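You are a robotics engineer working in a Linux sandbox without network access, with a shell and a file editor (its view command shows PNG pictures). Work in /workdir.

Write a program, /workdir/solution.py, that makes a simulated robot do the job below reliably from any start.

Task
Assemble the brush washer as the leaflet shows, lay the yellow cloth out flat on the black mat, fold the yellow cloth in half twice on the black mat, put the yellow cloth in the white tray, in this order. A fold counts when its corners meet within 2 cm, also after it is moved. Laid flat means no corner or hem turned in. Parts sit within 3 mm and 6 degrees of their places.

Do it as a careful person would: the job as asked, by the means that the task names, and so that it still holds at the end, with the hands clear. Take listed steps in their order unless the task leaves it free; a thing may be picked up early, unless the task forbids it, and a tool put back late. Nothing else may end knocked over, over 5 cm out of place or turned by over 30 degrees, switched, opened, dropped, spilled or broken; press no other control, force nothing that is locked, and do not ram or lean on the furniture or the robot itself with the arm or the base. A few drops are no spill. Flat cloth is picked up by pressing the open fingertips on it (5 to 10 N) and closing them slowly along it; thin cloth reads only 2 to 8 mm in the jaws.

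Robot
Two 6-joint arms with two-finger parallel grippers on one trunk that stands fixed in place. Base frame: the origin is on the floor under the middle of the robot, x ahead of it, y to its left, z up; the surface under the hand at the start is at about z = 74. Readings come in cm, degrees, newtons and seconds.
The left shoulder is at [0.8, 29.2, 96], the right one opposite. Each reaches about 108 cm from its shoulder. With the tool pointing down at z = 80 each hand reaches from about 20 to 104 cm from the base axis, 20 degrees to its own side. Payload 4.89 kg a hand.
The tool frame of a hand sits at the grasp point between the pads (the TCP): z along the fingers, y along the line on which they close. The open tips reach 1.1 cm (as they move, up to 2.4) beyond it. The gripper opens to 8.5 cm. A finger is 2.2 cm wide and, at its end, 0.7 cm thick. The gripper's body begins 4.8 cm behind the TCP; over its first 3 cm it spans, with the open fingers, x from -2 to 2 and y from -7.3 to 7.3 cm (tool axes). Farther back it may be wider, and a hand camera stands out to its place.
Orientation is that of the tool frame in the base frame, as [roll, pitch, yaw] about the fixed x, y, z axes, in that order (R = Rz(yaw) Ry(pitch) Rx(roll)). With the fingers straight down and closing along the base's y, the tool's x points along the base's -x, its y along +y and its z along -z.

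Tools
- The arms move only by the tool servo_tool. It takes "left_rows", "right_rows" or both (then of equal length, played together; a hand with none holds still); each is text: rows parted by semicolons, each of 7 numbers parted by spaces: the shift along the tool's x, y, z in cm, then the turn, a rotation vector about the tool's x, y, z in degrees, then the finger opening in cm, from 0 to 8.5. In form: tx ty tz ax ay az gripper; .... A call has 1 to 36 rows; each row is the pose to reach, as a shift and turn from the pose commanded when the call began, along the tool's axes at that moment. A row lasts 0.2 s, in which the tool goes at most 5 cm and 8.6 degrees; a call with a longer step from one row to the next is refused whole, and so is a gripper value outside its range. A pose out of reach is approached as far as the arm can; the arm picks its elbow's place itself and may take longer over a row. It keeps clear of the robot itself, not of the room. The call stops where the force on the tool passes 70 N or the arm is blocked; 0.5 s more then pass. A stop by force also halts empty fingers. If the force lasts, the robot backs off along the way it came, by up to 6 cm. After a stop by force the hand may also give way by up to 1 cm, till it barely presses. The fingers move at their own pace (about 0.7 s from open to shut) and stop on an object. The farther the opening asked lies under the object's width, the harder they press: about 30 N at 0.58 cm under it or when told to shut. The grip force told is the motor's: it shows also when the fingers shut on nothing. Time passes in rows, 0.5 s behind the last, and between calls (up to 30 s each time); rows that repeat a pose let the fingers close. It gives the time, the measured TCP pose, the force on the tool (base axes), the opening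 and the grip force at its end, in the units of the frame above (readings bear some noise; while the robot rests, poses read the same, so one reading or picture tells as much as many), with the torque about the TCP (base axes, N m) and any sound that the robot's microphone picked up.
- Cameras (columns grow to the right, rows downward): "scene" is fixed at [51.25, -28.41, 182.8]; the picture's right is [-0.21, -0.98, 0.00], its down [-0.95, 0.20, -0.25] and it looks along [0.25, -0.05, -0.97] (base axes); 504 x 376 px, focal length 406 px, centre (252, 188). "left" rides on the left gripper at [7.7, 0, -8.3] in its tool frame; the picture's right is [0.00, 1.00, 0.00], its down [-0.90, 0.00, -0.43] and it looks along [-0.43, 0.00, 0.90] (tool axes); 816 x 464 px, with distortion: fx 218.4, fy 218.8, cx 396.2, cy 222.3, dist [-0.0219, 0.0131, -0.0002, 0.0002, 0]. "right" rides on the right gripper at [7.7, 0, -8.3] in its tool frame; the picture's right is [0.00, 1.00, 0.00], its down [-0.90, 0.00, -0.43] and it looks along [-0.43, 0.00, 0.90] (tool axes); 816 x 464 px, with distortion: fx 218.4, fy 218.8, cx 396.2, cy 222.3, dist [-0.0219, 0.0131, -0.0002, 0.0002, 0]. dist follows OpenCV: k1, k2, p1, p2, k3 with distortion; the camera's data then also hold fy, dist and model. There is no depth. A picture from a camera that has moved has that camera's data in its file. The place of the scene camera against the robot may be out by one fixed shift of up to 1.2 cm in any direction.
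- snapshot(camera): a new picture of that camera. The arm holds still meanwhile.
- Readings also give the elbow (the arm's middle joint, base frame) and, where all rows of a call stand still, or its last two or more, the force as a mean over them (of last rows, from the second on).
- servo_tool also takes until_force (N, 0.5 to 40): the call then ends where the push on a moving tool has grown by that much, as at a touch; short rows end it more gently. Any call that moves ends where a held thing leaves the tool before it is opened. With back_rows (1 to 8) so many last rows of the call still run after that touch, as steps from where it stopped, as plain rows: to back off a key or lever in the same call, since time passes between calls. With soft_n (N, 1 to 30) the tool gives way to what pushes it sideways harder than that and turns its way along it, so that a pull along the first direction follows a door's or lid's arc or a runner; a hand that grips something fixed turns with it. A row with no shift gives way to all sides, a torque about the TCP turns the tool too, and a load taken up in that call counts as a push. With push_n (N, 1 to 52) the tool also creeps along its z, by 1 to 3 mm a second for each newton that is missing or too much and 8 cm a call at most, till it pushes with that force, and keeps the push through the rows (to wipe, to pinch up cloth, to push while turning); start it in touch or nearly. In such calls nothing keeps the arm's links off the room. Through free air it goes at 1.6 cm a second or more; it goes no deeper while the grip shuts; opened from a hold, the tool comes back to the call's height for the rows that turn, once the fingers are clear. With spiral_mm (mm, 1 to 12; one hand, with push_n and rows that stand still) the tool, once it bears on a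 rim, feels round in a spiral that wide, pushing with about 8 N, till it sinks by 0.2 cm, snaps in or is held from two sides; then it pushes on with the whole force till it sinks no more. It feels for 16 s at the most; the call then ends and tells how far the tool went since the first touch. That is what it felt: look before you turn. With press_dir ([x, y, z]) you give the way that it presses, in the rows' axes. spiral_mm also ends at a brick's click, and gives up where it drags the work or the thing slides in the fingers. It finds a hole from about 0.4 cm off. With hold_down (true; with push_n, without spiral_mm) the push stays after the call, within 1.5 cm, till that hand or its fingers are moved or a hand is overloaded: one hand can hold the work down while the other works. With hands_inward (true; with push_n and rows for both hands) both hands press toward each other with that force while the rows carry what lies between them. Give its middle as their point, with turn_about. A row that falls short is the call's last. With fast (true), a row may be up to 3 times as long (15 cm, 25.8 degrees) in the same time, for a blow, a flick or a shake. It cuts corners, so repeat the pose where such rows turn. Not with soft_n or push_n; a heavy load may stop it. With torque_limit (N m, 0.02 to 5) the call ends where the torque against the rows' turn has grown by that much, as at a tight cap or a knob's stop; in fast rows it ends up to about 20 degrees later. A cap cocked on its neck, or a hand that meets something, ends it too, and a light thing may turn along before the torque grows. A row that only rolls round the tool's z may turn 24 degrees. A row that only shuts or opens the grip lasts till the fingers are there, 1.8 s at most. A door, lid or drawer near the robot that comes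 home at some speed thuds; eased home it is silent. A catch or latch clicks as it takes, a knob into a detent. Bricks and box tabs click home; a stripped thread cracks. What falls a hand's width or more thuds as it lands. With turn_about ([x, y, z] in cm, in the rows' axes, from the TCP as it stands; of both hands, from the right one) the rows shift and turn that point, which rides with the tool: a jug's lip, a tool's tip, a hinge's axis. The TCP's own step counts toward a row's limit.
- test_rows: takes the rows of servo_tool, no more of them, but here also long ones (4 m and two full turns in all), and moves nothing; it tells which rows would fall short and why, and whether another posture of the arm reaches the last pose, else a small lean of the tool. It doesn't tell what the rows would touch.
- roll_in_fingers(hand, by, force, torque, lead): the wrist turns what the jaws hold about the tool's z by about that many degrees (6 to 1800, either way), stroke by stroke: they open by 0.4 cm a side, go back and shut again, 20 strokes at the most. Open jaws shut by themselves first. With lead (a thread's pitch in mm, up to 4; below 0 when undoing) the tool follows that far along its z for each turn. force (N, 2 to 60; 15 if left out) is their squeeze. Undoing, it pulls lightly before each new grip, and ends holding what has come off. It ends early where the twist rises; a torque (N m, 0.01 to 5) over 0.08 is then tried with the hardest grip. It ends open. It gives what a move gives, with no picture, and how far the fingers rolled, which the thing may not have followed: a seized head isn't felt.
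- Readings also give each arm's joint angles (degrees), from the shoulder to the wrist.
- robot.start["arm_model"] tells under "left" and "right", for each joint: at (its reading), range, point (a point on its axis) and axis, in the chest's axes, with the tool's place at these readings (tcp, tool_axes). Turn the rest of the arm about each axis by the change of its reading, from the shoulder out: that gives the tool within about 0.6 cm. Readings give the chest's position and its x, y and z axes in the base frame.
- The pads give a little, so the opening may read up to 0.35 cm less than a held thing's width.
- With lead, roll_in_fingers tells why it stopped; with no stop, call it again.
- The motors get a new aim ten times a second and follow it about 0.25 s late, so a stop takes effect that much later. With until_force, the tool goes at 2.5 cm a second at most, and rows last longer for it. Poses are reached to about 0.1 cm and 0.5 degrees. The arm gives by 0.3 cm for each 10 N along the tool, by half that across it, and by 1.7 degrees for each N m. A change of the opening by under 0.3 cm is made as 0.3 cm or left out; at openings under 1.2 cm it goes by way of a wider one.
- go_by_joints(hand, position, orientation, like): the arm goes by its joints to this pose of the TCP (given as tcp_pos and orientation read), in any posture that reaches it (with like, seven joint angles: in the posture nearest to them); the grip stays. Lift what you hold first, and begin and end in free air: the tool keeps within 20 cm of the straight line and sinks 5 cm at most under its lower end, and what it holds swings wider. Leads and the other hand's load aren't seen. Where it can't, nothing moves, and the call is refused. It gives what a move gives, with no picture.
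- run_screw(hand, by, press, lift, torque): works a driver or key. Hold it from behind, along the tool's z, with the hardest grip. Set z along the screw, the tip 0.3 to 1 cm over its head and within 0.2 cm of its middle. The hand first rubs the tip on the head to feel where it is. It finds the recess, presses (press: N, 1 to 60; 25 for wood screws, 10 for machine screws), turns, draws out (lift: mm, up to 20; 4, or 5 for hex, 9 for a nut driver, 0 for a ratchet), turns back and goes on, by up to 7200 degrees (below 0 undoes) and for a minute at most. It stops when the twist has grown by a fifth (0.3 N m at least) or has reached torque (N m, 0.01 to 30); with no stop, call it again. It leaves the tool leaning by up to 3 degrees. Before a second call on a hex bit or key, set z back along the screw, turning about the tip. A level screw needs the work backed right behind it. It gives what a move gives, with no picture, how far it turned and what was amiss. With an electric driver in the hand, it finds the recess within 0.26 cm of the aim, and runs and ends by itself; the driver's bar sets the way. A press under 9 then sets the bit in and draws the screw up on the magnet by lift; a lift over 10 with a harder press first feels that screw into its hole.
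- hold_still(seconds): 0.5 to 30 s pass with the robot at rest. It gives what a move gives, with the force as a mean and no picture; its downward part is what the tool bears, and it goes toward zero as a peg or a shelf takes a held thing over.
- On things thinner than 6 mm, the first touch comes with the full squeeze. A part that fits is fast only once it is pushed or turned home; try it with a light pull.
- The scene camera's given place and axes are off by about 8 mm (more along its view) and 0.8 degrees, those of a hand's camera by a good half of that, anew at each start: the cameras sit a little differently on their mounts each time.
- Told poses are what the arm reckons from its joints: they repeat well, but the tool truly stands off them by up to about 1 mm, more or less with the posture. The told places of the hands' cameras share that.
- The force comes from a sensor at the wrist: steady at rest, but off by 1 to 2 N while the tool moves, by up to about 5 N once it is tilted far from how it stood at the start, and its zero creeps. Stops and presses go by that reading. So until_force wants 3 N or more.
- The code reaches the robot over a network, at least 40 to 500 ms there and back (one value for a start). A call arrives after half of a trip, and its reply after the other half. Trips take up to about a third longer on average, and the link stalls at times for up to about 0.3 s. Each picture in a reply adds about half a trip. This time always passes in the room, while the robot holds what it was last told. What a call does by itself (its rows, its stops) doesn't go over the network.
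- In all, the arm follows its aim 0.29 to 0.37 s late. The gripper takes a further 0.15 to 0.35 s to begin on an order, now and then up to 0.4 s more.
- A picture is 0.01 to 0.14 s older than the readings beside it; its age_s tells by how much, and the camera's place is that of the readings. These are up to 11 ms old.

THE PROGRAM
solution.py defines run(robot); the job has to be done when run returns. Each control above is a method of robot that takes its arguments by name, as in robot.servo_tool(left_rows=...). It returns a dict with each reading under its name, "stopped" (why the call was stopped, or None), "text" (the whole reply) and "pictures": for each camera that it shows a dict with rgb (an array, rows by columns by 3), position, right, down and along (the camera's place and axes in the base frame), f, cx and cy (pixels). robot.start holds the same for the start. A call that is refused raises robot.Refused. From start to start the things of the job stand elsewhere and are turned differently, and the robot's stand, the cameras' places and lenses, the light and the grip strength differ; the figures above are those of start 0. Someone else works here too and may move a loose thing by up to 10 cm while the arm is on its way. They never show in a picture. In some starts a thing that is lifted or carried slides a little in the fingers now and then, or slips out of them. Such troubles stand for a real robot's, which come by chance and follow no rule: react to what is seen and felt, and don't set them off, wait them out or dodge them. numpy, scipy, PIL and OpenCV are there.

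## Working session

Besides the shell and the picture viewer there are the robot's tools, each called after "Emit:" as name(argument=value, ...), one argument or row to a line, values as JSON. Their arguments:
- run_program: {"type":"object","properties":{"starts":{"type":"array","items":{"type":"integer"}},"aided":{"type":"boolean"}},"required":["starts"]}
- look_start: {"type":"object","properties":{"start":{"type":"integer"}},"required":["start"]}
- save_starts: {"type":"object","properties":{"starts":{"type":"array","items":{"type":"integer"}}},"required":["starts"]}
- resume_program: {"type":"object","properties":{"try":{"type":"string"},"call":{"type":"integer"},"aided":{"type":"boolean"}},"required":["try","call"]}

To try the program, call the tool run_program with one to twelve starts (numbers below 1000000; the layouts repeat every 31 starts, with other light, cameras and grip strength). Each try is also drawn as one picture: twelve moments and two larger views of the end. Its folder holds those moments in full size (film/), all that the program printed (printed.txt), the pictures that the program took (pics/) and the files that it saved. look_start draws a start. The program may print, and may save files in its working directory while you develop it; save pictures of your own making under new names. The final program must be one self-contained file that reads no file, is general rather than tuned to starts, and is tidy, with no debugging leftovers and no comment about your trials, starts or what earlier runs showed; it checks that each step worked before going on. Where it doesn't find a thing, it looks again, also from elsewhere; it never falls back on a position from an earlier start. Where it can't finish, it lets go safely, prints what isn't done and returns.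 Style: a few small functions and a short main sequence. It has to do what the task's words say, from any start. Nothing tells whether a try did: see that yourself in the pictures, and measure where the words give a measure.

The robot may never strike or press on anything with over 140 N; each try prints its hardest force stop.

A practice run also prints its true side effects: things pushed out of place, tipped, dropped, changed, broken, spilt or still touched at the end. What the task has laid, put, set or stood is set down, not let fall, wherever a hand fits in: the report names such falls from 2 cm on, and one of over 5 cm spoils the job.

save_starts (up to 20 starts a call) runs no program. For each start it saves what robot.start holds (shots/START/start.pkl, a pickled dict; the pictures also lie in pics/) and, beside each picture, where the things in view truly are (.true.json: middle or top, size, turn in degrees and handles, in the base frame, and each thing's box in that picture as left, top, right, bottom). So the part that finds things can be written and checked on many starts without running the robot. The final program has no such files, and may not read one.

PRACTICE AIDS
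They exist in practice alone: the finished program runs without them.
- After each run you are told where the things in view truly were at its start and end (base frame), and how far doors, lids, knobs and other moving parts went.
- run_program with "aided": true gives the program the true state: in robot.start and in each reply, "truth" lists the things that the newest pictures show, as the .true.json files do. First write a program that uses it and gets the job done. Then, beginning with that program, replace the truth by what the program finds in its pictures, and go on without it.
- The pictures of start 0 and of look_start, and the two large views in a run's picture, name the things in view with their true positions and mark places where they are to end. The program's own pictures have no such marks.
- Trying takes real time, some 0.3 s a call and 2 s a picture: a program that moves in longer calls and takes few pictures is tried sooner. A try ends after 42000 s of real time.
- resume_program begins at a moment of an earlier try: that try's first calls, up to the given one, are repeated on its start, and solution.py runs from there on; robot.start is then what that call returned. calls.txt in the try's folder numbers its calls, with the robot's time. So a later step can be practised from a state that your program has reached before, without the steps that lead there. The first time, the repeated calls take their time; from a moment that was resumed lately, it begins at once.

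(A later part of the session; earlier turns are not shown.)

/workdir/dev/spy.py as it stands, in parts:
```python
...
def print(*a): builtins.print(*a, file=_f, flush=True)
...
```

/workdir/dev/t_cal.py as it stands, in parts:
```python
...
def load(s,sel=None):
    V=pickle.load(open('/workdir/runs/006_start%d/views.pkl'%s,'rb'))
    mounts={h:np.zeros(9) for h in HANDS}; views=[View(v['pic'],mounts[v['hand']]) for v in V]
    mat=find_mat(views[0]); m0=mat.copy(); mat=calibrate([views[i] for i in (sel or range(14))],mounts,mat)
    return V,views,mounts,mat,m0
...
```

Emit:
run_program(
  starts=[19,9,8,6,10,13,24,22,0,1,14,23],
  aided=true,
)

```text
start 19: the program ran to its end; ended at 331 s after 153 calls; force stops 0; side effects: none; picture: runs/037_start19/film.png
truly, at the start (base frame, cm): brush washer base middle [82.2, 2.7, 75.1], turned -115.0 degrees; rinsing tank middle [66.6, -6.1, 76.2], turned -5.0 degrees; scrubbing plate middle [93.5, 2.3, 76.9], turned 64.0 degrees; notched brush rest middle [75.1, -8.2, 76.0], turned 20.0 degrees; yellow cloth middle [79.2, -40.5, 76.1], its own corners [[81.5, -37.3, 74.4], [83.9, -44.2, 74.3], [67.4, -44.1, 74.3], [73.5, -27.5, 74.3]], 31% lying open; black mat top [78.8, -37.7, 74.2], turned -90.0 degrees; white tray top [74.2, -72.8, 74.4], turned -89.0 degrees; white tray middle [74.2, -72.8, 75.0], turned -89.0 degrees
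truly, at the end (base frame, cm): brush washer base middle [82.2, 2.7, 75.1], turned -115.0 degrees; rinsing tank middle [66.6, -6.1, 76.2], turned -5.0 degrees; scrubbing plate middle [93.5, 2.3, 76.9], turned 64.0 degrees; notched brush rest middle [75.1, -8.2, 76.0], turned 20.0 degrees; yellow cloth middle [77.3, -34.1, 74.3], its own corners [[92.7, -20.7, 75.1], [63.9, -18.6, 75.0], [62.0, -47.9, 74.7], [90.6, -49.1, 74.3]], 100% lying open; black mat top [78.8, -37.7, 74.2], turned -90.0 degrees; white tray top [74.2, -72.8, 74.4], turned -89.0 degrees; white tray middle [74.2, -72.8, 75.0], turned -89.0 degrees

start 9: the program ran to its end; ended at 367 s after 169 calls; force stops 0; side effects: none; picture: runs/037_start9/film.png
truly, at the start (base frame, cm): brush washer base middle [77.4, -3.8, 75.1], turned -89.0 degrees; rinsing tank middle [91.3, 5.7, 76.2], turned -158.0 degrees; scrubbing plate middle [72.9, 11.0, 76.9], turned 62.0 degrees; notched brush rest middle [65.9, -4.3, 76.0], turned 7.0 degrees; yellow cloth middle [75.1, -29.2, 75.9], its own corners [[77.0, -26.8, 74.3], [80.6, -33.0, 74.3], [64.6, -32.3, 74.3], [66.7, -17.4, 74.5]], 26% lying open; black mat top [78.8, -32.7, 74.2], turned -90.0 degrees; white tray top [78.7, -66.9, 74.4], turned -91.0 degrees
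truly, at the end (base frame, cm): brush washer base middle [77.4, -3.8, 75.1], turned -89.0 degrees; rinsing tank middle [91.3, 5.7, 76.2], turned -158.0 degrees; scrubbing plate middle [72.9, 11.0, 76.9], turned 62.0 degrees; notched brush rest middle [65.9, -4.3, 76.0], turned 7.0 degrees; yellow cloth middle [81.0, -30.6, 74.7], its own corners [[89.6, -16.3, 75.2], [66.0, -30.9, 74.8], [87.8, -49.4, 75.4], [71.0, -32.3, 74.7]], 53% lying open; black mat top [78.8, -32.7, 74.2], turned -90.0 degrees; white tray top [78.7, -66.9, 74.4], turned -91.0 degrees; white tray middle [78.7, -66.9, 75.0], turned -91.0 degrees

start 8: the program ran to its end; ended at 392 s after 203 calls; force stops 0; side effects: none; picture: runs/037_start8/film.png
truly, at the start (base frame, cm): brush washer base middle [90.7, 7.4, 75.1], turned 47.0 degrees; rinsing tank middle [84.6, -5.4, 76.2], turned 118.0 degrees; scrubbing plate middle [71.2, 8.2, 76.9], turned 12.0 degrees; notched brush rest middle [71.6, -7.3, 76.0], turned 98.0 degrees; yellow cloth middle [82.7, -35.0, 75.7], its own corners [[83.9, -32.4, 74.7], [89.0, -37.9, 74.3], [74.2, -42.3, 74.3], [73.3, -24.5, 74.4]], 30% lying open; black mat top [78.8, -32.7, 74.2], turned -90.0 degrees; white tray top [78.9, -67.7, 74.4], turned -88.0 degrees
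truly, at the end (base frame, cm): brush washer base middle [90.7, 7.4, 75.1], turned 47.0 degrees; rinsing tank middle [84.6, -5.4, 76.2], turned 118.0 degrees; scrubbing plate middle [71.2, 8.2, 76.9], turned 12.0 degrees; notched brush rest middle [71.6, -7.3, 76.0], turned 98.0 degrees; yellow cloth middle [78.2, -28.7, 74.6], its own corners [[62.6, -18.2, 74.9], [85.4, -19.3, 75.1], [83.2, -40.4, 74.7], [64.5, -34.8, 74.3]], 70% lying open; black mat top [78.8, -32.7, 74.2], turned -90.0 degrees; white tray top [78.9, -67.7, 74.4], turned -88.0 degrees; white tray middle [78.9, -67.7, 75.0], turned -88.0 degrees

start 6: the program ran to its end; ended at 255 s after 103 calls; force stops 0; side effects: none; picture: runs/037_start6/film.png
truly, at the start (base frame, cm): brush washer base middle [78.7, 4.7, 75.1], turned 57.0 degrees; rinsing tank middle [72.9, -10.4, 76.3], turned -130.0 degrees; scrubbing plate middle [65.7, 0.1, 76.9], turned -42.0 degrees; notched brush rest middle [94.6, -1.1, 76.0], turned 25.0 degrees; yellow cloth middle [75.8, -28.9, 76.0], its own corners [[78.2, -25.5, 74.3], [81.0, -32.3, 74.3], [66.4, -36.9, 74.3], [67.7, -15.9, 74.5]], 36% lying open; black mat top [78.8, -32.7, 74.2], turned -90.0 degrees; white tray top [78.5, -69.9, 74.4], turned -84.0 degrees; white tray middle [78.5, -69.9, 75.0], turned -84.0 degrees
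truly, at the end (base frame, cm): brush washer base middle [78.7, 4.7, 75.1], turned 57.0 degrees; rinsing tank middle [77.7, -6.7, 76.2], turned -143.0 degrees; scrubbing plate middle [65.7, 0.1, 76.9], turned -42.0 degrees; notched brush rest middle [94.6, -1.1, 76.0], turned 25.0 degrees; yellow cloth middle [75.8, -29.0, 74.3], its own corners [[91.2, -15.6, 74.3], [62.4, -13.9, 75.4], [60.8, -43.4, 75.3], [89.7, -43.6, 75.3]], 99% lying open; black mat top [78.8, -32.7, 74.2], turned -90.0 degrees; white tray top [78.5, -69.9, 74.4], turned -84.0 degrees; white tray middle [78.5, -69.9, 75.0], turned -84.0 degrees

start 10: the program ran to its end; ended at 381 s after 182 calls; force stops 0; side effects: none; picture: runs/037_start10/film.png
truly, at the start (base frame, cm): brush washer base middle [65.8, -6.0, 75.1], turned 90.0 degrees; rinsing tank middle [83.0, -2.3, 76.2], turned -106.0 degrees; scrubbing plate middle [95.2, 4.9, 76.9], turned -68.0 degrees; notched brush rest middle [75.8, 8.2, 76.0], turned 83.0 degrees; yellow cloth middle [77.4, -27.8, 76.1], its own corners [[77.7, -25.7, 74.3], [85.7, -29.8, 74.3], [71.3, -37.2, 74.3], [67.0, -18.4, 74.3]], 31% lying open; black mat top [78.8, -32.7, 74.2], turned -90.0 degrees; white tray top [82.2, -67.7, 74.4], turned -87.0 degrees; white tray middle [82.2, -67.7, 75.0], turned -87.0 degrees
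truly, at the end (base frame, cm): brush washer base middle [67.8, -4.6, 75.1], turned 83.0 degrees; rinsing tank middle [83.0, -2.3, 76.2], turned -106.0 degrees; scrubbing plate middle [95.2, 4.9, 76.9], turned -68.0 degrees; notched brush rest middle [75.8, 8.2, 76.0], turned 83.0 degrees; yellow cloth middle [76.0, -27.0, 74.5], its own corners [[62.2, -13.4, 74.3], [86.1, -20.5, 75.0], [82.1, -26.9, 74.4], [62.6, -32.1, 75.9]], 72% lying open; black mat top [78.8, -32.7, 74.2], turned -90.0 degrees; white tray top [82.2, -67.7, 74.4], turned -87.0 degrees; white tray middle [82.2, -67.7, 75.0], turned -87.0 degrees

start 13: the program ran to its end; ended at 279 s after 124 calls; force stops 0; side effects: none; picture: runs/037_start13/film.png
truly, at the start (base frame, cm): brush washer base middle [71.6, 2.9, 75.1], turned 167.0 degrees; rinsing tank middle [95.8, 2.1, 76.2], turned -77.0 degrees; scrubbing plate middle [79.7, -6.2, 76.9], turned -69.0 degrees; notched brush rest middle [83.2, 1.7, 76.0], turned -48.0 degrees; yellow cloth middle [77.7, -30.5, 75.8], its own corners [[77.1, -28.9, 74.3], [84.1, -30.0, 74.3], [72.6, -41.5, 74.3], [65.3, -22.8, 74.3]], 33% lying open; black mat top [78.8, -32.7, 74.2], turned -90.0 degrees; white tray top [73.1, -67.8, 74.4], turned -82.0 degrees; white tray middle [73.1, -67.8, 75.0], turned -82.0 degrees
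truly, at the end (base frame, cm): brush washer base middle [71.6, 2.9, 75.1], turned 167.0 degrees; rinsing tank middle [95.8, 2.1, 76.2], turned -77.0 degrees; scrubbing plate middle [79.7, -6.2, 76.9], turned -69.0 degrees; notched brush rest middle [83.2, 1.7, 76.0], turned -48.0 degrees; yellow cloth middle [76.8, -30.5, 74.3], its own corners [[90.8, -16.0, 75.2], [62.8, -15.9, 75.2], [62.2, -45.0, 74.8], [91.1, -44.8, 75.1]], 99% lying open; black mat top [78.8, -32.7, 74.2], turned -90.0 degrees; white tray top [73.1, -67.8, 74.4], turned -82.0 degrees; white tray middle [73.1, -67.8, 75.0], turned -82.0 degrees

start 24: the program ran to its end; ended at 324 s after 167 calls; force stops 0; side effects: none; picture: runs/037_start24/film.png
truly, at the start (base frame, cm): brush washer base middle [62.8, -8.1, 75.1], turned -179.0 degrees; rinsing tank middle [79.1, -2.5, 76.2], turned -82.0 degrees; scrubbing plate middle [69.9, 11.1, 76.9], turned 108.0 degrees; notched brush rest middle [69.4, 0.4, 76.0], turned 97.0 degrees; yellow cloth middle [79.3, -35.6, 76.0], its own corners [[78.9, -32.8, 74.6], [84.4, -36.6, 74.3], [73.1, -44.7, 74.3], [66.3, -28.5, 74.4]], 33% lying open; black mat top [78.8, -32.7, 74.2], turned -90.0 degrees; white tray top [81.8, -70.2, 74.4], turned -83.0 degrees; white tray middle [81.8, -70.2, 75.0], turned -83.0 degrees
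truly, at the end (base frame, cm): brush washer base middle [63.8, -7.3, 75.1], turned -175.0 degrees; rinsing tank middle [79.1, -2.5, 76.2], turned -82.0 degrees; scrubbing plate middle [69.9, 11.1, 76.9], turned 108.0 degrees; notched brush rest middle [69.4, 0.4, 76.0], turned 97.0 degrees; yellow cloth middle [76.2, -29.2, 74.3], its own corners [[90.6, -15.3, 75.8], [62.0, -14.4, 75.1], [61.7, -43.6, 74.9], [90.9, -43.4, 74.7]], 100% lying open; black mat top [78.8, -32.7, 74.2], turned -90.0 degrees; white tray top [81.8, -70.2, 74.4], turned -83.0 degrees; white tray middle [81.8, -70.2, 75.0], turned -83.0 degrees

start 22: the program ran to its end; ended at 391 s after 144 calls; force stops 0; side effects: none; picture: runs/037_start22/film.png
truly, at the start (base frame, cm): brush washer base middle [82.8, -0.9, 75.1], turned -155.0 degrees; rinsing tank middle [85.5, -12.8, 76.2], turned -91.0 degrees; scrubbing plate middle [69.6, 0.7, 76.9], turned 19.0 degrees; notched brush rest middle [93.9, -12.6, 76.0], turned 176.0 degrees; yellow cloth middle [80.5, -39.3, 75.9], its own corners [[82.9, -36.7, 74.3], [86.6, -42.9, 74.3], [70.8, -41.3, 74.3], [73.8, -26.7, 74.5]], 29% lying open; black mat top [78.8, -37.7, 74.2], turned -90.0 degrees; white tray top [83.6, -74.7, 74.4], turned -86.0 degrees
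truly, at the end (base frame, cm): brush washer base middle [82.8, -0.9, 75.1], turned -155.0 degrees; rinsing tank middle [85.5, -12.6, 76.2], turned -91.0 degrees; scrubbing plate middle [69.6, 0.7, 76.9], turned 19.0 degrees; notched brush rest middle [93.9, -12.6, 76.0], turned 176.0 degrees; yellow cloth middle [76.9, -34.6, 74.4], its own corners [[91.5, -20.4, 75.8], [62.9, -19.9, 75.1], [62.4, -49.5, 75.1], [90.4, -48.1, 74.5]], 98% lying open; black mat top [78.8, -37.7, 74.2], turned -90.0 degrees; white tray top [83.6, -74.7, 74.4], turned -86.0 degrees; white tray middle [83.6, -74.7, 75.0], turned -86.0 degrees

start 0: the program ran to its end; ended at 368 s after 157 calls; force stops 0; side effects: none; picture: runs/037_start0/film.png
truly, at the start (base frame, cm): brush washer base middle [78.7, 6.7, 75.1], turned 68.0 degrees; rinsing tank middle [74.6, -7.5, 76.2], turned -132.0 degrees; scrubbing plate middle [91.3, -5.1, 76.9], turned 149.0 degrees; notched brush rest middle [67.1, -7.3, 76.0], turned -28.0 degrees; yellow cloth middle [80.0, -34.7, 75.9], its own corners [[78.6, -31.5, 74.5], [85.7, -35.6, 74.3], [76.1, -45.2, 74.3], [66.5, -29.0, 74.3]], 32% lying open; black mat top [78.8, -32.7, 74.2], turned -90.0 degrees; white tray top [79.1, -68.6, 74.4], turned -78.0 degrees; white tray middle [79.1, -68.6, 75.0], turned -78.0 degrees
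truly, at the end (base frame, cm): brush washer base middle [79.0, 6.7, 75.1], turned 68.0 degrees; rinsing tank middle [78.3, 4.8, 77.2], turned -112.0 degrees; scrubbing plate middle [78.3, 4.8, 78.3], turned -112.0 degrees; notched brush rest middle [80.3, 9.7, 77.2], turned -112.0 degrees; yellow cloth middle [80.0, -34.7, 75.9], its own corners [[78.6, -31.5, 74.5], [85.7, -35.6, 74.3], [76.1, -45.2, 74.3], [66.5, -29.0, 74.3]], 32% lying open; black mat top [78.8, -32.7, 74.2], turned -90.0 degrees; white tray top [79.1, -68.6, 74.4], turned -78.0 degrees; white tray middle [79.1, -68.6, 75.0], turned -78.0 degrees
truly, parts that move: top black chest of drawers black drawer slides from 0 (shut) to 343 (open) mm: 0 at the start, 0 to 0 on the way, 0 at the end

start 1: the program ran to its end; ended at 2770 s after 849 calls; force stops 0; side effects: washer grid on the floor; picture: runs/037_start1/film.png
truly, at the start (base frame, cm): brush washer base middle [81.8, -10.2, 75.3], turned -105.0 degrees; rinsing tank middle [83.9, 9.5, 76.2], turned 6.0 degrees; scrubbing plate middle [72.1, -5.3, 76.9], turned 167.0 degrees; notched brush rest middle [61.6, -3.2, 76.0], turned -53.0 degrees; yellow cloth middle [82.5, -33.6, 76.0], its own corners [[81.2, -30.6, 74.3], [87.9, -34.4, 74.3], [78.0, -44.2, 74.3], [69.1, -27.6, 74.4]], 31% lying open; black mat top [78.8, -32.7, 74.2], turned -90.0 degrees; white tray top [79.1, -69.6, 74.4], turned -86.0 degrees
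truly, at the end (base frame, cm): brush washer base middle [70.6, 8.3, 75.1], turned -90.0 degrees; rinsing tank middle [57.8, -53.5, 76.3], turned 94.0 degrees; scrubbing plate middle [14.8, -55.4, 1.3], turned 29.0 degrees; notched brush rest middle [61.6, -3.2, 76.0], turned -53.0 degrees; yellow cloth middle [82.5, -33.6, 76.0], its own corners [[81.2, -30.6, 74.3], [87.9, -34.4, 74.3], [78.0, -44.2, 74.3], [69.1, -27.6, 74.4]], 31% lying open; black mat top [78.8, -32.7, 74.2], turned -90.0 degrees; white tray top [79.1, -69.6, 74.4], turned -86.0 degrees; white tray middle [79.1, -69.6, 75.0], turned -86.0 degrees
truly, parts that move: top black chest of drawers black drawer slides from 0 (shut) to 343 (open) mm: 0 at the start, 0 to 0 on the way, 0 at the end

start 14: the program ran to its end; ended at 406 s after 168 calls; force stops 0; side effects: none; picture: runs/037_start14/film.png
truly, at the start (base frame, cm): brush washer base middle [65.7, -6.8, 75.1], turned 150.0 degrees; rinsing tank middle [89.3, -8.2, 76.2], turned -153.0 degrees; scrubbing plate middle [80.8, -13.7, 76.9], turned 180.0 degrees; notched brush rest middle [91.4, 0.2, 76.0], turned 134.0 degrees; yellow cloth middle [81.9, -36.6, 75.6], its own corners [[83.5, -34.8, 74.3], [87.0, -41.1, 74.3], [71.2, -40.3, 74.3], [75.9, -23.7, 74.4]], 29% lying open; black mat top [78.8, -37.7, 74.2], turned -90.0 degrees; white tray top [72.1, -73.2, 74.4], turned -90.0 degrees
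truly, at the end (base frame, cm): brush washer base middle [70.7, -0.6, 75.1], turned 135.0 degrees; rinsing tank middle [72.1, -2.0, 77.2], turned -135.0 degrees; scrubbing plate middle [72.1, -2.1, 78.3], turned 135.0 degrees; notched brush rest middle [68.3, 1.7, 77.2], turned 135.0 degrees; yellow cloth middle [81.9, -36.6, 75.6], its own corners [[83.5, -34.8, 74.3], [87.0, -41.1, 74.3], [71.2, -40.3, 74.3], [75.9, -23.7, 74.4]], 29% lying open; black mat top [78.8, -37.7, 74.2], turned -90.0 degrees; white tray top [72.1, -73.2, 74.4], turned -90.0 degrees; white tray middle [72.1, -73.2, 75.0], turned -90.0 degrees
truly, parts that move: top black chest of drawers black drawer slides from 0 (shut) to 343 (open) mm: 0 at the start, 0 to 0 on the way, 0 at the end

start 23: the program ran to its end; ended at 458 s after 178 calls; force stops 0; side effects: none; picture: runs/037_start23/film.png
truly, at the start (base frame, cm): brush washer base middle [77.3, -3.0, 75.1], turned 18.0 degrees; rinsing tank middle [78.6, 9.8, 76.2], turned 110.0 degrees; scrubbing plate middle [89.2, 8.3, 76.9], turned -94.0 degrees; notched brush rest middle [64.7, -6.9, 76.0], turned 98.0 degrees; yellow cloth middle [82.9, -27.7, 75.9], its own corners [[82.3, -25.3, 74.3], [88.4, -30.2, 74.3], [74.7, -35.3, 74.3], [71.7, -17.9, 74.4]], 34% lying open; black mat top [83.8, -32.7, 74.2], turned -90.0 degrees; white tray top [83.3, -69.1, 74.4], turned -75.0 degrees; white tray middle [83.3, -69.1, 75.0], turned -75.0 degrees
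truly, at the end (base frame, cm): brush washer base middle [70.3, 4.4, 75.1], turned -45.0 degrees; rinsing tank middle [68.9, 5.8, 77.2], turned 135.0 degrees; scrubbing plate middle [69.0, 5.8, 78.3], turned -44.0 degrees; notched brush rest middle [72.6, 2.1, 77.2], turned 135.0 degrees; yellow cloth middle [82.9, -27.7, 75.9], its own corners [[82.3, -25.3, 74.3], [88.4, -30.2, 74.3], [74.7, -35.3, 74.3], [71.7, -17.9, 74.4]], 34% lying open; black mat top [83.8, -32.7, 74.2], turned -90.0 degrees; white tray top [83.3, -69.1, 74.4], turned -75.0 degrees; white tray middle [83.3, -69.1, 75.0], turned -75.0 degrees
truly, parts that move: top black chest of drawers black drawer slides from 0 (shut) to 343 (open) mm: 0 at the start, 0 to 0 on the way, 0 at the end
```

```bash
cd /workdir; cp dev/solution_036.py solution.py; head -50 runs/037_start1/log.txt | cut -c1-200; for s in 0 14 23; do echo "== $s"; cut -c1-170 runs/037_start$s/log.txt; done
```

```text
#22 t52 __init__ ['base']
#26 t75 search base[ 0.01  0.01 -0.2 ] 0.5 t1
#26 t75 plan ('base', 'r', -105, 0, 6.8)
#31 t89 pick ('base[-0.01  0.04 -0.2 ] 0.5 t1', 6.8)
#40 t113 inspect base[ 0.01 -0.01  0.  ] -0.3 t0 b0.87 b0.92 b0.93
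#40 t113 goals ('tank', 4)
#40 t113 plan ('tank', 'l', 6, 0, 5.4)
#42 t121 pick FAILED the tank has moved
Trying again: the tank has moved
#48 t134 inspect base[-0.04 -0.07  0.  ] -0.5 t0 t0.23 b0.91 b0.92 seat-t0.39
#56 t159 search tank[-0.05 -0.05  0.  ] 0.5 t0
#60 t171 inspect base[-0.04 -0.03  0.  ] -0.5 t0 b0.94 b0.95
#60 t171 goals ('tank', 4)
#60 t171 plan ('tank', 'r', -173, 0, 5.4)
#65 t185 pick ('tank[ 0.06 -0.05  0.  ] 0.5 t0', 5.4)
#72 t199 insert rim-1.05 end-1.00
#78 t214 inspect base[0.01 0.02 0.  ] -0.5 t0 t0.98 b0.86 b0.84 seat-t0.64
#78 t214 goals ('plate', 2)
#78 t214 plan ('plate', 'r', 166, 0, 1.6)
#83 t227 pick ('plate[ 0.05 -0.01  0.  ] -0.6 t0', 1.6)
#90 t244 insert rim-4.06 end-3.97
#96 t259 inspect base[-0.04 -0.05  0.  ] -0.3 t0 p0.70 b0.89 b0.90 seat-t0.38
#120 t338 search FAILED the tank was not found
Trying again: the tank was not found
#124 t353 inspect base[-0.03 -0.02  0.  ] -0.3 t0 b0.93 b0.93 seat-t0.38
#148 t432 search FAILED the tank was not found
Trying again: the tank was not found
#152 t445 inspect base[-0.04  0.01  0.  ] -0.3 t0 b0.93 b0.94 seat-t0.35
#176 t525 search FAILED the tank was not found
Trying again: the tank was not found
#180 t539 inspect base[-0.02  0.01  0.  ] -0.3 t0 b0.93 b0.93 seat-t0.36
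#204 t618 search FAILED the tank was not found
Trying again: the tank was not found
#208 t632 inspect base[-0.02 -0.03  0.  ] -0.3 t0 b0.95 b0.94 seat-t0.36
#232 t710 search FAILED the tank was not found
Trying again: the tank was not found
#236 t725 inspect base[-0.03 -0.04  0.  ] -0.3 t0 b0.92 b0.92 seat-t0.38
#260 t804 search FAILED the tank was not found
Trying again: the tank was not found
#264 t818 inspect base[-0.03 -0.03  0.  ] -0.3 t0 b0.93 b0.93 seat-t0.38
#288 t898 search FAILED the tank was not found
Trying again: the tank was not found
#292 t912 inspect base[-0.03  0.01  0.  ] -0.2 t0 b0.94 b0.94 seat-t0.35
#316 t992 search FAILED the tank was not found
Trying again: the tank was not found
#320 t1006 inspect base[0.01 0.01 0.  ] -0.3 t0 b0.94 b0.94 seat-t0.35
#344 t1086 search FAILED the tank was not found
Trying again: the tank was not found
#348 t1100 inspect base[-0.04  0.01  0.  ] -0.3 t0 b0.94 b0.94 seat-t0.35
#372 t1179 search FAILED the tank was not found
== 0
#22 t44 __init__ []
#26 t64 inspect base[0.09 0.01 0.  ] -0.5 t0 b0.88 b0.88
#26 t64 goals ('tank', 4)
#26 t64 plan ('tank', 'r', 48, 0, 5.4)
#31 t76 pick ('tank[-0.01  0.    0.  ] -0.4 t0', 5.4)
#38 t88 insert rim-1.22 end-1.17
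#44 t102 inspect base[ 0.04 -0.04  0.  ] -0.1 t0 t0.88 b0.81 b0.85 seat-t0.63
#44 t102 goals ('plate', 2)
#44 t102 plan ('plate', 'r', 150, 16, 1.6)
#49 t113 pick ('plate[0.09 0.04 0.  ] 0.5 t0', 1.6)
#56 t130 insert rim-4.01 end-3.95
#62 t144 inspect base[ 0.02 -0.09  0.  ] -0.1 t0 p0.71 b0.89 b0.92 seat-t0.65 seat-p0.59
#62 t144 plan ('tank', 'l', 68, 0, 5.4)
#67 t155 pick ('tank[-0.04 -0.08  0.  ] -0.1 t0', 5.4)
DISPLACED [67.89  8.21 74.  ]
#76 t172 inspect base[0.07 0.01 0.  ] -0.1 t0 t0.85 b0.83 b0.86 seat-t0.38
#84 t196 search tank[ 0.1  -0.03  0.  ] -0.2 t0
#88 t207 inspect base[0.08 0.01 0.  ] 0.1 t0 b0.86 b0.86
#112 t273 search FAILED the plate was not found
Trying again: the plate was not found
#116 t283 inspect base[0.09 0.   0.  ] -0.1 t0 b0.85 b0.85
#120 t294 goals ('tank', 2)
#120 t294 plan ('tank', 'l', 180, 0, 5.4)
#125 t303 pick ('tank[ 0.13 -0.1   0.  ] -0.2 t0', 5.4)
#132 t315 insert rim-1.18 end-1.13
#138 t327 inspect base[ 0.01 -0.07  0.  ] 0.1 t0 seat-p0.45 seat-p0.53 t0.91 b0.84 b0.88 seat-t0.63 seat-p0.57
#138 t327 goals ('rest', 2)
#138 t327 plan ('rest', 'l', -119, 0, 1.4)
#143 t338 pick ('rest[-0.04  0.02 -0.05] 0.2 t0', 1.41)
#150 t352 insert rim-0.97 end-0.91
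#156 t364 inspect base[ 0.06 -0.06  0.  ] -0.4 t0 r0.80 b0.82 b0.82 seat-t0.64 seat-p0.58 seat-r0.60
t364 FIT tank[-0.02 -0.06  0.  ] 0 t0 plate[-0.02 -0.06  0.1 ] 0 t0 rest[-0.06 -0.08  0.15] 0 t0 VAR 8
CAPPED
== 14
#22 t45 __init__ []
#22 t45 plan ('base', 'r', 150, 0, 6.8)
#27 t66 pick ('base[ 0.06 -0.07  0.  ] 0.5 t0', 6.8)
#36 t85 inspect base[ 0.06 -0.15  0.  ] 0.0 t0 b0.93 b0.98 b0.98
#36 t85 goals ('tank', 4)
#36 t85 plan ('tank', 'r', -153, 4, 5.4)
#41 t96 pick ('tank[ 0.16 -0.24  0.  ] 0.4 t0', 5.4)
#48 t109 insert rim-1.23 end-1.17
#54 t122 inspect base[-0.01 -0.1   0.  ] -0.3 t0 t0.98 b0.89 b0.93 seat-t0.69
#54 t122 goals ('plate', 2)
#54 t122 plan ('plate', 'r', 0, 0, 1.6)
#59 t136 pick ('plate[ 0.08 -0.15  0.  ] 0.0 t0', 1.6)
#66 t150 insert rim-4.02 end-3.96
#72 t164 inspect base[ 0.02 -0.12  0.  ] -0.3 t0 p0.75 b0.87 b0.89 seat-t0.65 seat-p0.58
#72 t164 plan ('tank', 'r', 135, 0, 5.4)
#77 t177 pick ('tank[ 0.12 -0.13  0.  ] -0.3 t0', 5.4)
DISPLACED [ 64.86 -12.85  74.  ]
#86 t195 inspect base[ 0.06 -0.12  0.  ] -0.5 t0 t0.85 b0.99 b0.99 seat-t0.34
#94 t218 search tank[ 0.07 -0.08  0.  ] 0.4 t0
#98 t228 inspect base[ 0.03 -0.12  0.  ] -0.5 t0 b0.99 b0.98
#122 t295 search FAILED the plate was not found
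Trying again: the plate was not found
#126 t305 inspect base[ 0.05 -0.11  0.  ] -0.3 t0 b0.98 b0.98
#130 t314 goals ('tank', 2)
#130 t314 plan ('tank', 'r', 45, 0, 5.4)
#135 t329 pick ('tank[ 0.17 -0.12  0.  ] -0.6 t0', 5.4)
#142 t342 insert rim-1.19 end-1.14
#148 t356 inspect base[ 0.03 -0.16  0.  ] -0.3 t0 seat-p0.41 seat-p0.54 t0.83 b0.90 b0.93 seat-t0.64 seat-p0.58
#148 t356 goals ('rest', 2)
#148 t356 plan ('rest', 'r', -136, 16, 1.4)
#153 t369 pick ('rest[ 0.23 -0.32 -0.05] -0.7 t1', 1.4)
   spiral:  [] stopped in row 3 (right hand): it sank and bears again, or is held from two sides; the commanded pose is now the measured one
#161 t388 insert rim--0.03 end-0.94
#167 t402 inspect base[-0.02 -0.14  0.  ] -0.3 t0 r0.81 b0.84 b0.86 seat-t0.67 seat-p0.59 seat-r0.66
t402 FIT tank[0.02 0.   0.  ] 0 t0 plate[-0.05  0.07  0.1 ] 0 t0 rest[-0.01  0.07  0.15] 0 t0 VAR 10
CAPPED
== 23
#22 t46 __init__ []
#22 t46 plan ('base', 'r', -162, 0, 6.8)
#24 t60 pick FAILED the base has moved
Trying again: the base has moved
#30 t71 search base[-0.03 -0.13  0.  ] 0.1 t0
#30 t71 plan ('base', 'r', -162, 0, 6.8)
#35 t85 pick ('base[-0.04 -0.11  0.  ] 0.1 t0', 6.8)
#44 t105 inspect base[0.04 0.   0.  ] 0.0 t0 b0.25 b0.98 b0.94 b0.97
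#44 t105 goals ('tank', 4)
#44 t105 plan ('tank', 'l', 20, 0, 5.4)
#49 t120 pick ('tank[-0.06 -0.17  0.  ] 0.5 t0', 5.4)
#56 t132 insert rim-1.17 end-1.14
#62 t143 inspect base[ 0.05 -0.07  0.  ] -0.2 t0 t0.97 b0.86 b0.87 seat-t0.64
#62 t143 goals ('plate', 2)
#62 t143 plan ('plate', 'l', 85, 4, 1.6)
#67 t155 pick ('plate[-0.06 -0.08  0.  ] -0.5 t0', 1.6)
#74 t170 insert rim-4.00 end-3.92
#80 t182 inspect base[ 0.07 -0.06  0.  ] -0.0 t0 p0.79 b0.86 b0.87 seat-t0.64 seat-p0.53
#80 t182 goals ('rest', 2)
#80 t182 plan ('rest', 'r', 9, 0, 1.4)
#85 t198 pick ('rest[-0.09 -0.03 -0.05] -0.4 t1', 1.41)
#93 t218 insert rim-1.00 end-0.94
#99 t233 inspect base[ 0.04 -0.03  0.  ] 0.5 t0 r0.79 b0.81 b0.81 seat-t0.65 seat-p0.54 seat-r0.64
#99 t233 plan ('tank', 'l', -45, 0, 5.4)
#104 t246 pick ('tank[-0.08 -0.13  0.  ] 0.5 t0', 5.4)
DISPLACED [75.79 -7.84 74.  ]
#113 t270 inspect base[-0.01 -0.09  0.  ] 0.2 t0 t0.87 b0.89 b0.94 seat-t0.35 seat-r0.59
#121 t292 search tank[ 0.   -0.11  0.  ] -0.2 t0
#125 t303 inspect base[-0.01 -0.08  0.  ] 0.2 t0 b0.94 b0.94 seat-r0.60
#149 t371 search FAILED the plate was not found
Trying again: the plate was not found
#153 t383 inspect base[-0.02 -0.08  0.  ] 0.2 t0 b0.95 b0.95 seat-r0.60
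#157 t392 goals ('tank', 2)
#157 t392 plan ('tank', 'r', 45, 0, 5.4)
#163 t409 pick ('tank[-0.1  -0.03  0.  ] -0.2 t0', 5.4)
   spiral:  [] None
#171 t439 insert rim-0.12 end-1.15
#177 t454 inspect base[ 0.02 -0.02  0.  ] 0.2 t0 seat-p0.44 seat-p0.64 t0.82 b0.79 b0.82 seat-t0.64 seat-p0.53 seat-r0.64
t454 FIT tank[0.02 0.   0.  ] 0 t0 plate[0.09 0.07 0.1 ] 1 t0 rest[-0.08 -0.    0.15] 0 t0 VAR 11
CAPPED
```

View /workdir/runs/037_start1/film.png

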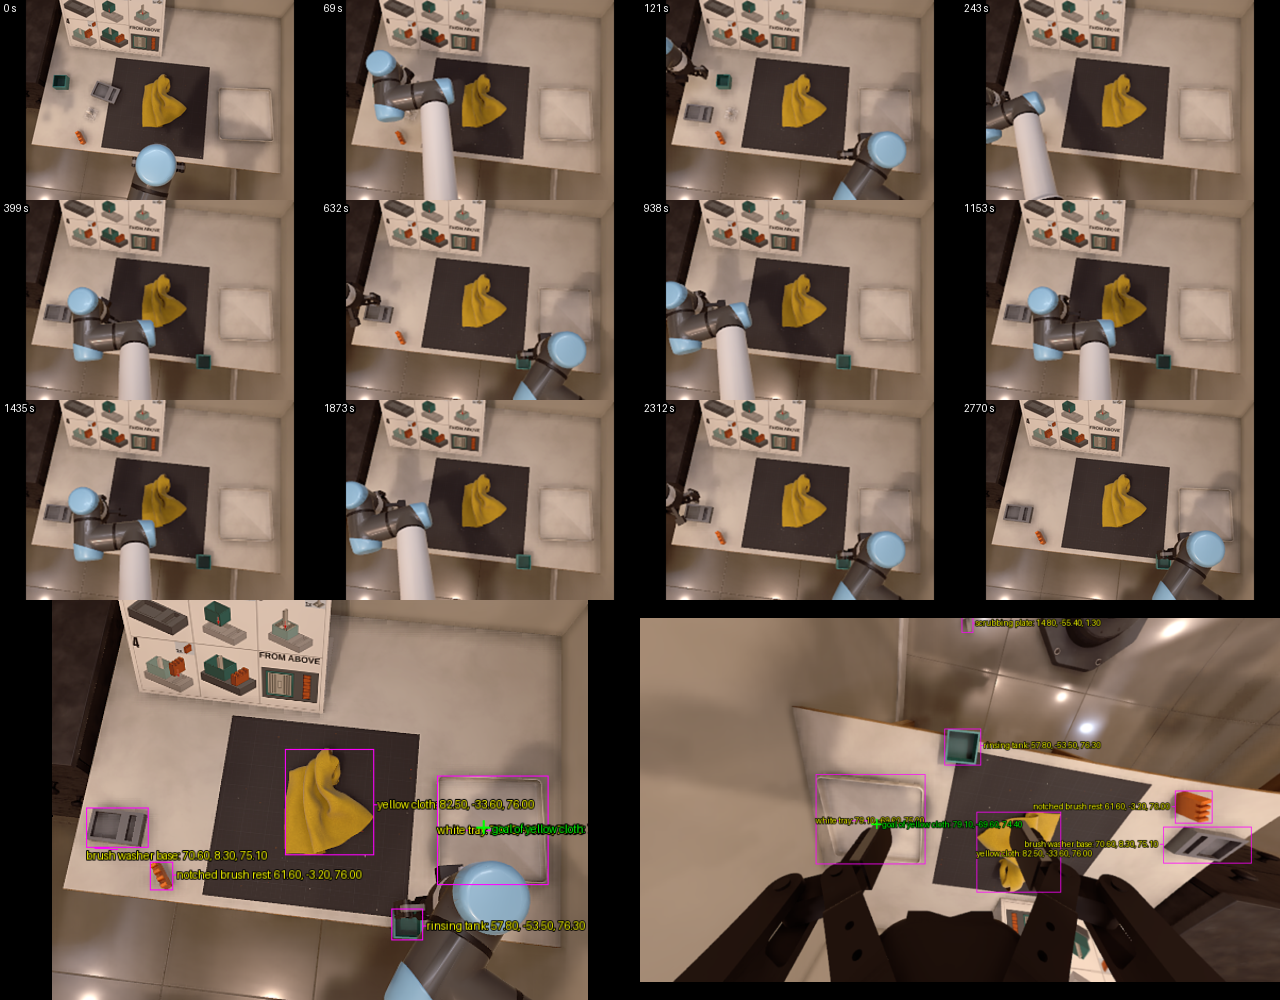

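```bash
cd /workdir; sed -n 84,101p runs/037_start1/calls.txt; ls runs/037_start1 | grep pkl | sed -n 22,36p | tr '\n' ' '; python3 - <<'E'
import pickle,glob,numpy as np
for f in sorted(glob.glob('runs/037_start1/0*.pkl'))[24:36]:
    d=pickle.load(open(f,'rb')); r=d['readings']; T=d['truth']
    print(f[-22:],d['call'],'R',r['right_tcp_pos'],r['right_grip_width'],r['right_grasp_force'],r['right_ft_force'],'tank',T['rinsing tank']['centre'],T['rinsing tank']['tilt'],'plate',T['scrubbing plate']['centre'])
E
ls runs/037_start1/film runs/036_start93/film; ls runs/037_start1/pics | head -5; ls runs/037_start1/pics | wc -l; sed -n 96,108p runs/036_start93/calls.txt
```

```text
84 231.4 s servo_tool
85 232.7 s servo_tool
86 235.5 s servo_tool
87 236.9 s servo_tool
88 238.1 s servo_tool
89 242.7 s servo_tool
90 244.5 s servo_tool
91 246.5 s servo_tool
92 248.3 s servo_tool
93 253.2 s servo_tool
94 253.6 s snapshot
95 259.1 s servo_tool
96 259.5 s snapshot
97 264.6 s servo_tool
98 265.0 s snapshot
99 270.4 s servo_tool
100 270.9 s snapshot
101 277.7 s servo_tool
021_search_r.pkl 022_search_r.pkl 023_inspect_l.pkl 024_inspect_l.pkl 025_pick_r.pkl 026_inspect_l.pkl 027_inspect_l.pkl 028_pick_r.pkl 029_inspect_l.pkl 030_inspect_l.pkl 031_search_l.pkl 032_search_l.pkl 033_search_r.pkl 034_search_r.pkl 035_search_r.pkl art1/024_inspect_l.pkl 60 R [59.79, -54.91, 99.31] 8.53 0.0 [-0.8, 0.7, 0.6] tank [85.3, -0.2, 76.2] 0 plate [72.1, -5.3, 76.9]
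_start1/025_pick_r.pkl 62 R [85.07, -0.18, 82.84] 7.43 0.1 [0.2, 1.1, 0.6] tank [85.3, -0.2, 76.2] 0 plate [72.1, -5.3, 76.9]
art1/026_inspect_l.pkl 76 R [59.7, -54.89, 99.37] 8.53 0.0 [0.1, 0.1, 0.0] tank [70.6, 10.3, 77.2] 0 plate [72.1, -5.3, 76.9]
art1/027_inspect_l.pkl 78 R [59.93, -54.86, 99.37] 8.53 0.0 [-0.4, -0.1, 0.3] tank [70.6, 10.3, 77.2] 0 plate [72.1, -5.3, 76.9]
_start1/028_pick_r.pkl 80 R [72.01, -5.22, 82.94] 3.59 0.1 [0.5, 0.2, 0.8] tank [70.6, 10.3, 77.2] 0 plate [72.1, -5.3, 76.9]
art1/029_inspect_l.pkl 94 R [60.0, -54.97, 99.33] 4.33 0.1 [-0.2, 0.7, -0.3] tank [60.0, -54.8, 96.4] 1 plate [60.0, -54.9, 97.7]
art1/030_inspect_l.pkl 96 R [59.95, -54.91, 99.3] 4.47 0.0 [-0.6, 0.5, 0.0] tank [60.0, -54.8, 96.4] 0 plate [60.0, -54.8, 97.8]
tart1/031_search_l.pkl 98 R [59.87, -54.91, 99.35] 4.81 0.0 [0.2, -0.2, -0.3] tank [59.9, -54.8, 96.4] 0 plate [59.9, -54.8, 97.9]
tart1/032_search_l.pkl 100 R [59.85, -54.91, 99.37] 8.48 0.1 [0.3, 0.3, 0.3] tank [57.8, -53.5, 76.3] 6 plate [14.8, -55.4, 1.3]
tart1/033_search_r.pkl 102 R [68.99, -0.71, 87.24] 8.48 0.0 [-0.4, -0.3, 0.3] tank [57.8, -53.5, 76.3] 6 plate [14.8, -55.4, 1.3]
tart1/034_search_r.pkl 104 R [68.66, -0.77, 87.38] 8.48 0.0 [0.0, 0.4, 0.6] tank [57.8, -53.5, 76.3] 6 plate [14.8, -55.4, 1.3]
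tart1/035_search_r.pkl 106 R [86.65, -0.71, 87.4] 8.48 0.1 [-0.5, 0.4, 0.4] tank [57.8, -53.5, 76.3] 6 plate [14.8, -55.4, 1.3]
runs/036_start93/film:
00_0s.png
01_66s.png
02_117s.png
03_225s.png
04_371s.png
05_597s.png
06_877s.png
07_1086s.png
08_1349s.png
09_1763s.png
10_2176s.png
11_2624s.png

runs/037_start1/film:
00_0s.png
01_69s.png
02_121s.png
03_243s.png
04_399s.png
05_632s.png
06_938s.png
07_1153s.png
08_1435s.png
09_1873s.png
10_2312s.png
11_2770s.png
000_left.json
000_left.png
000_right.json
000_right.png
000_scene.json
820
96 261.5 s servo_tool
97 264.3 s servo_tool
98 265.5 s servo_tool
99 266.6 s servo_tool
100 271.1 s servo_tool
101 272.9 s servo_tool
102 275.0 s servo_tool
103 276.9 s servo_tool
104 281.9 s servo_tool
105 282.3 s snapshot
106 287.6 s servo_tool
107 288.0 s snapshot
108 293.0 s servo_tool
```

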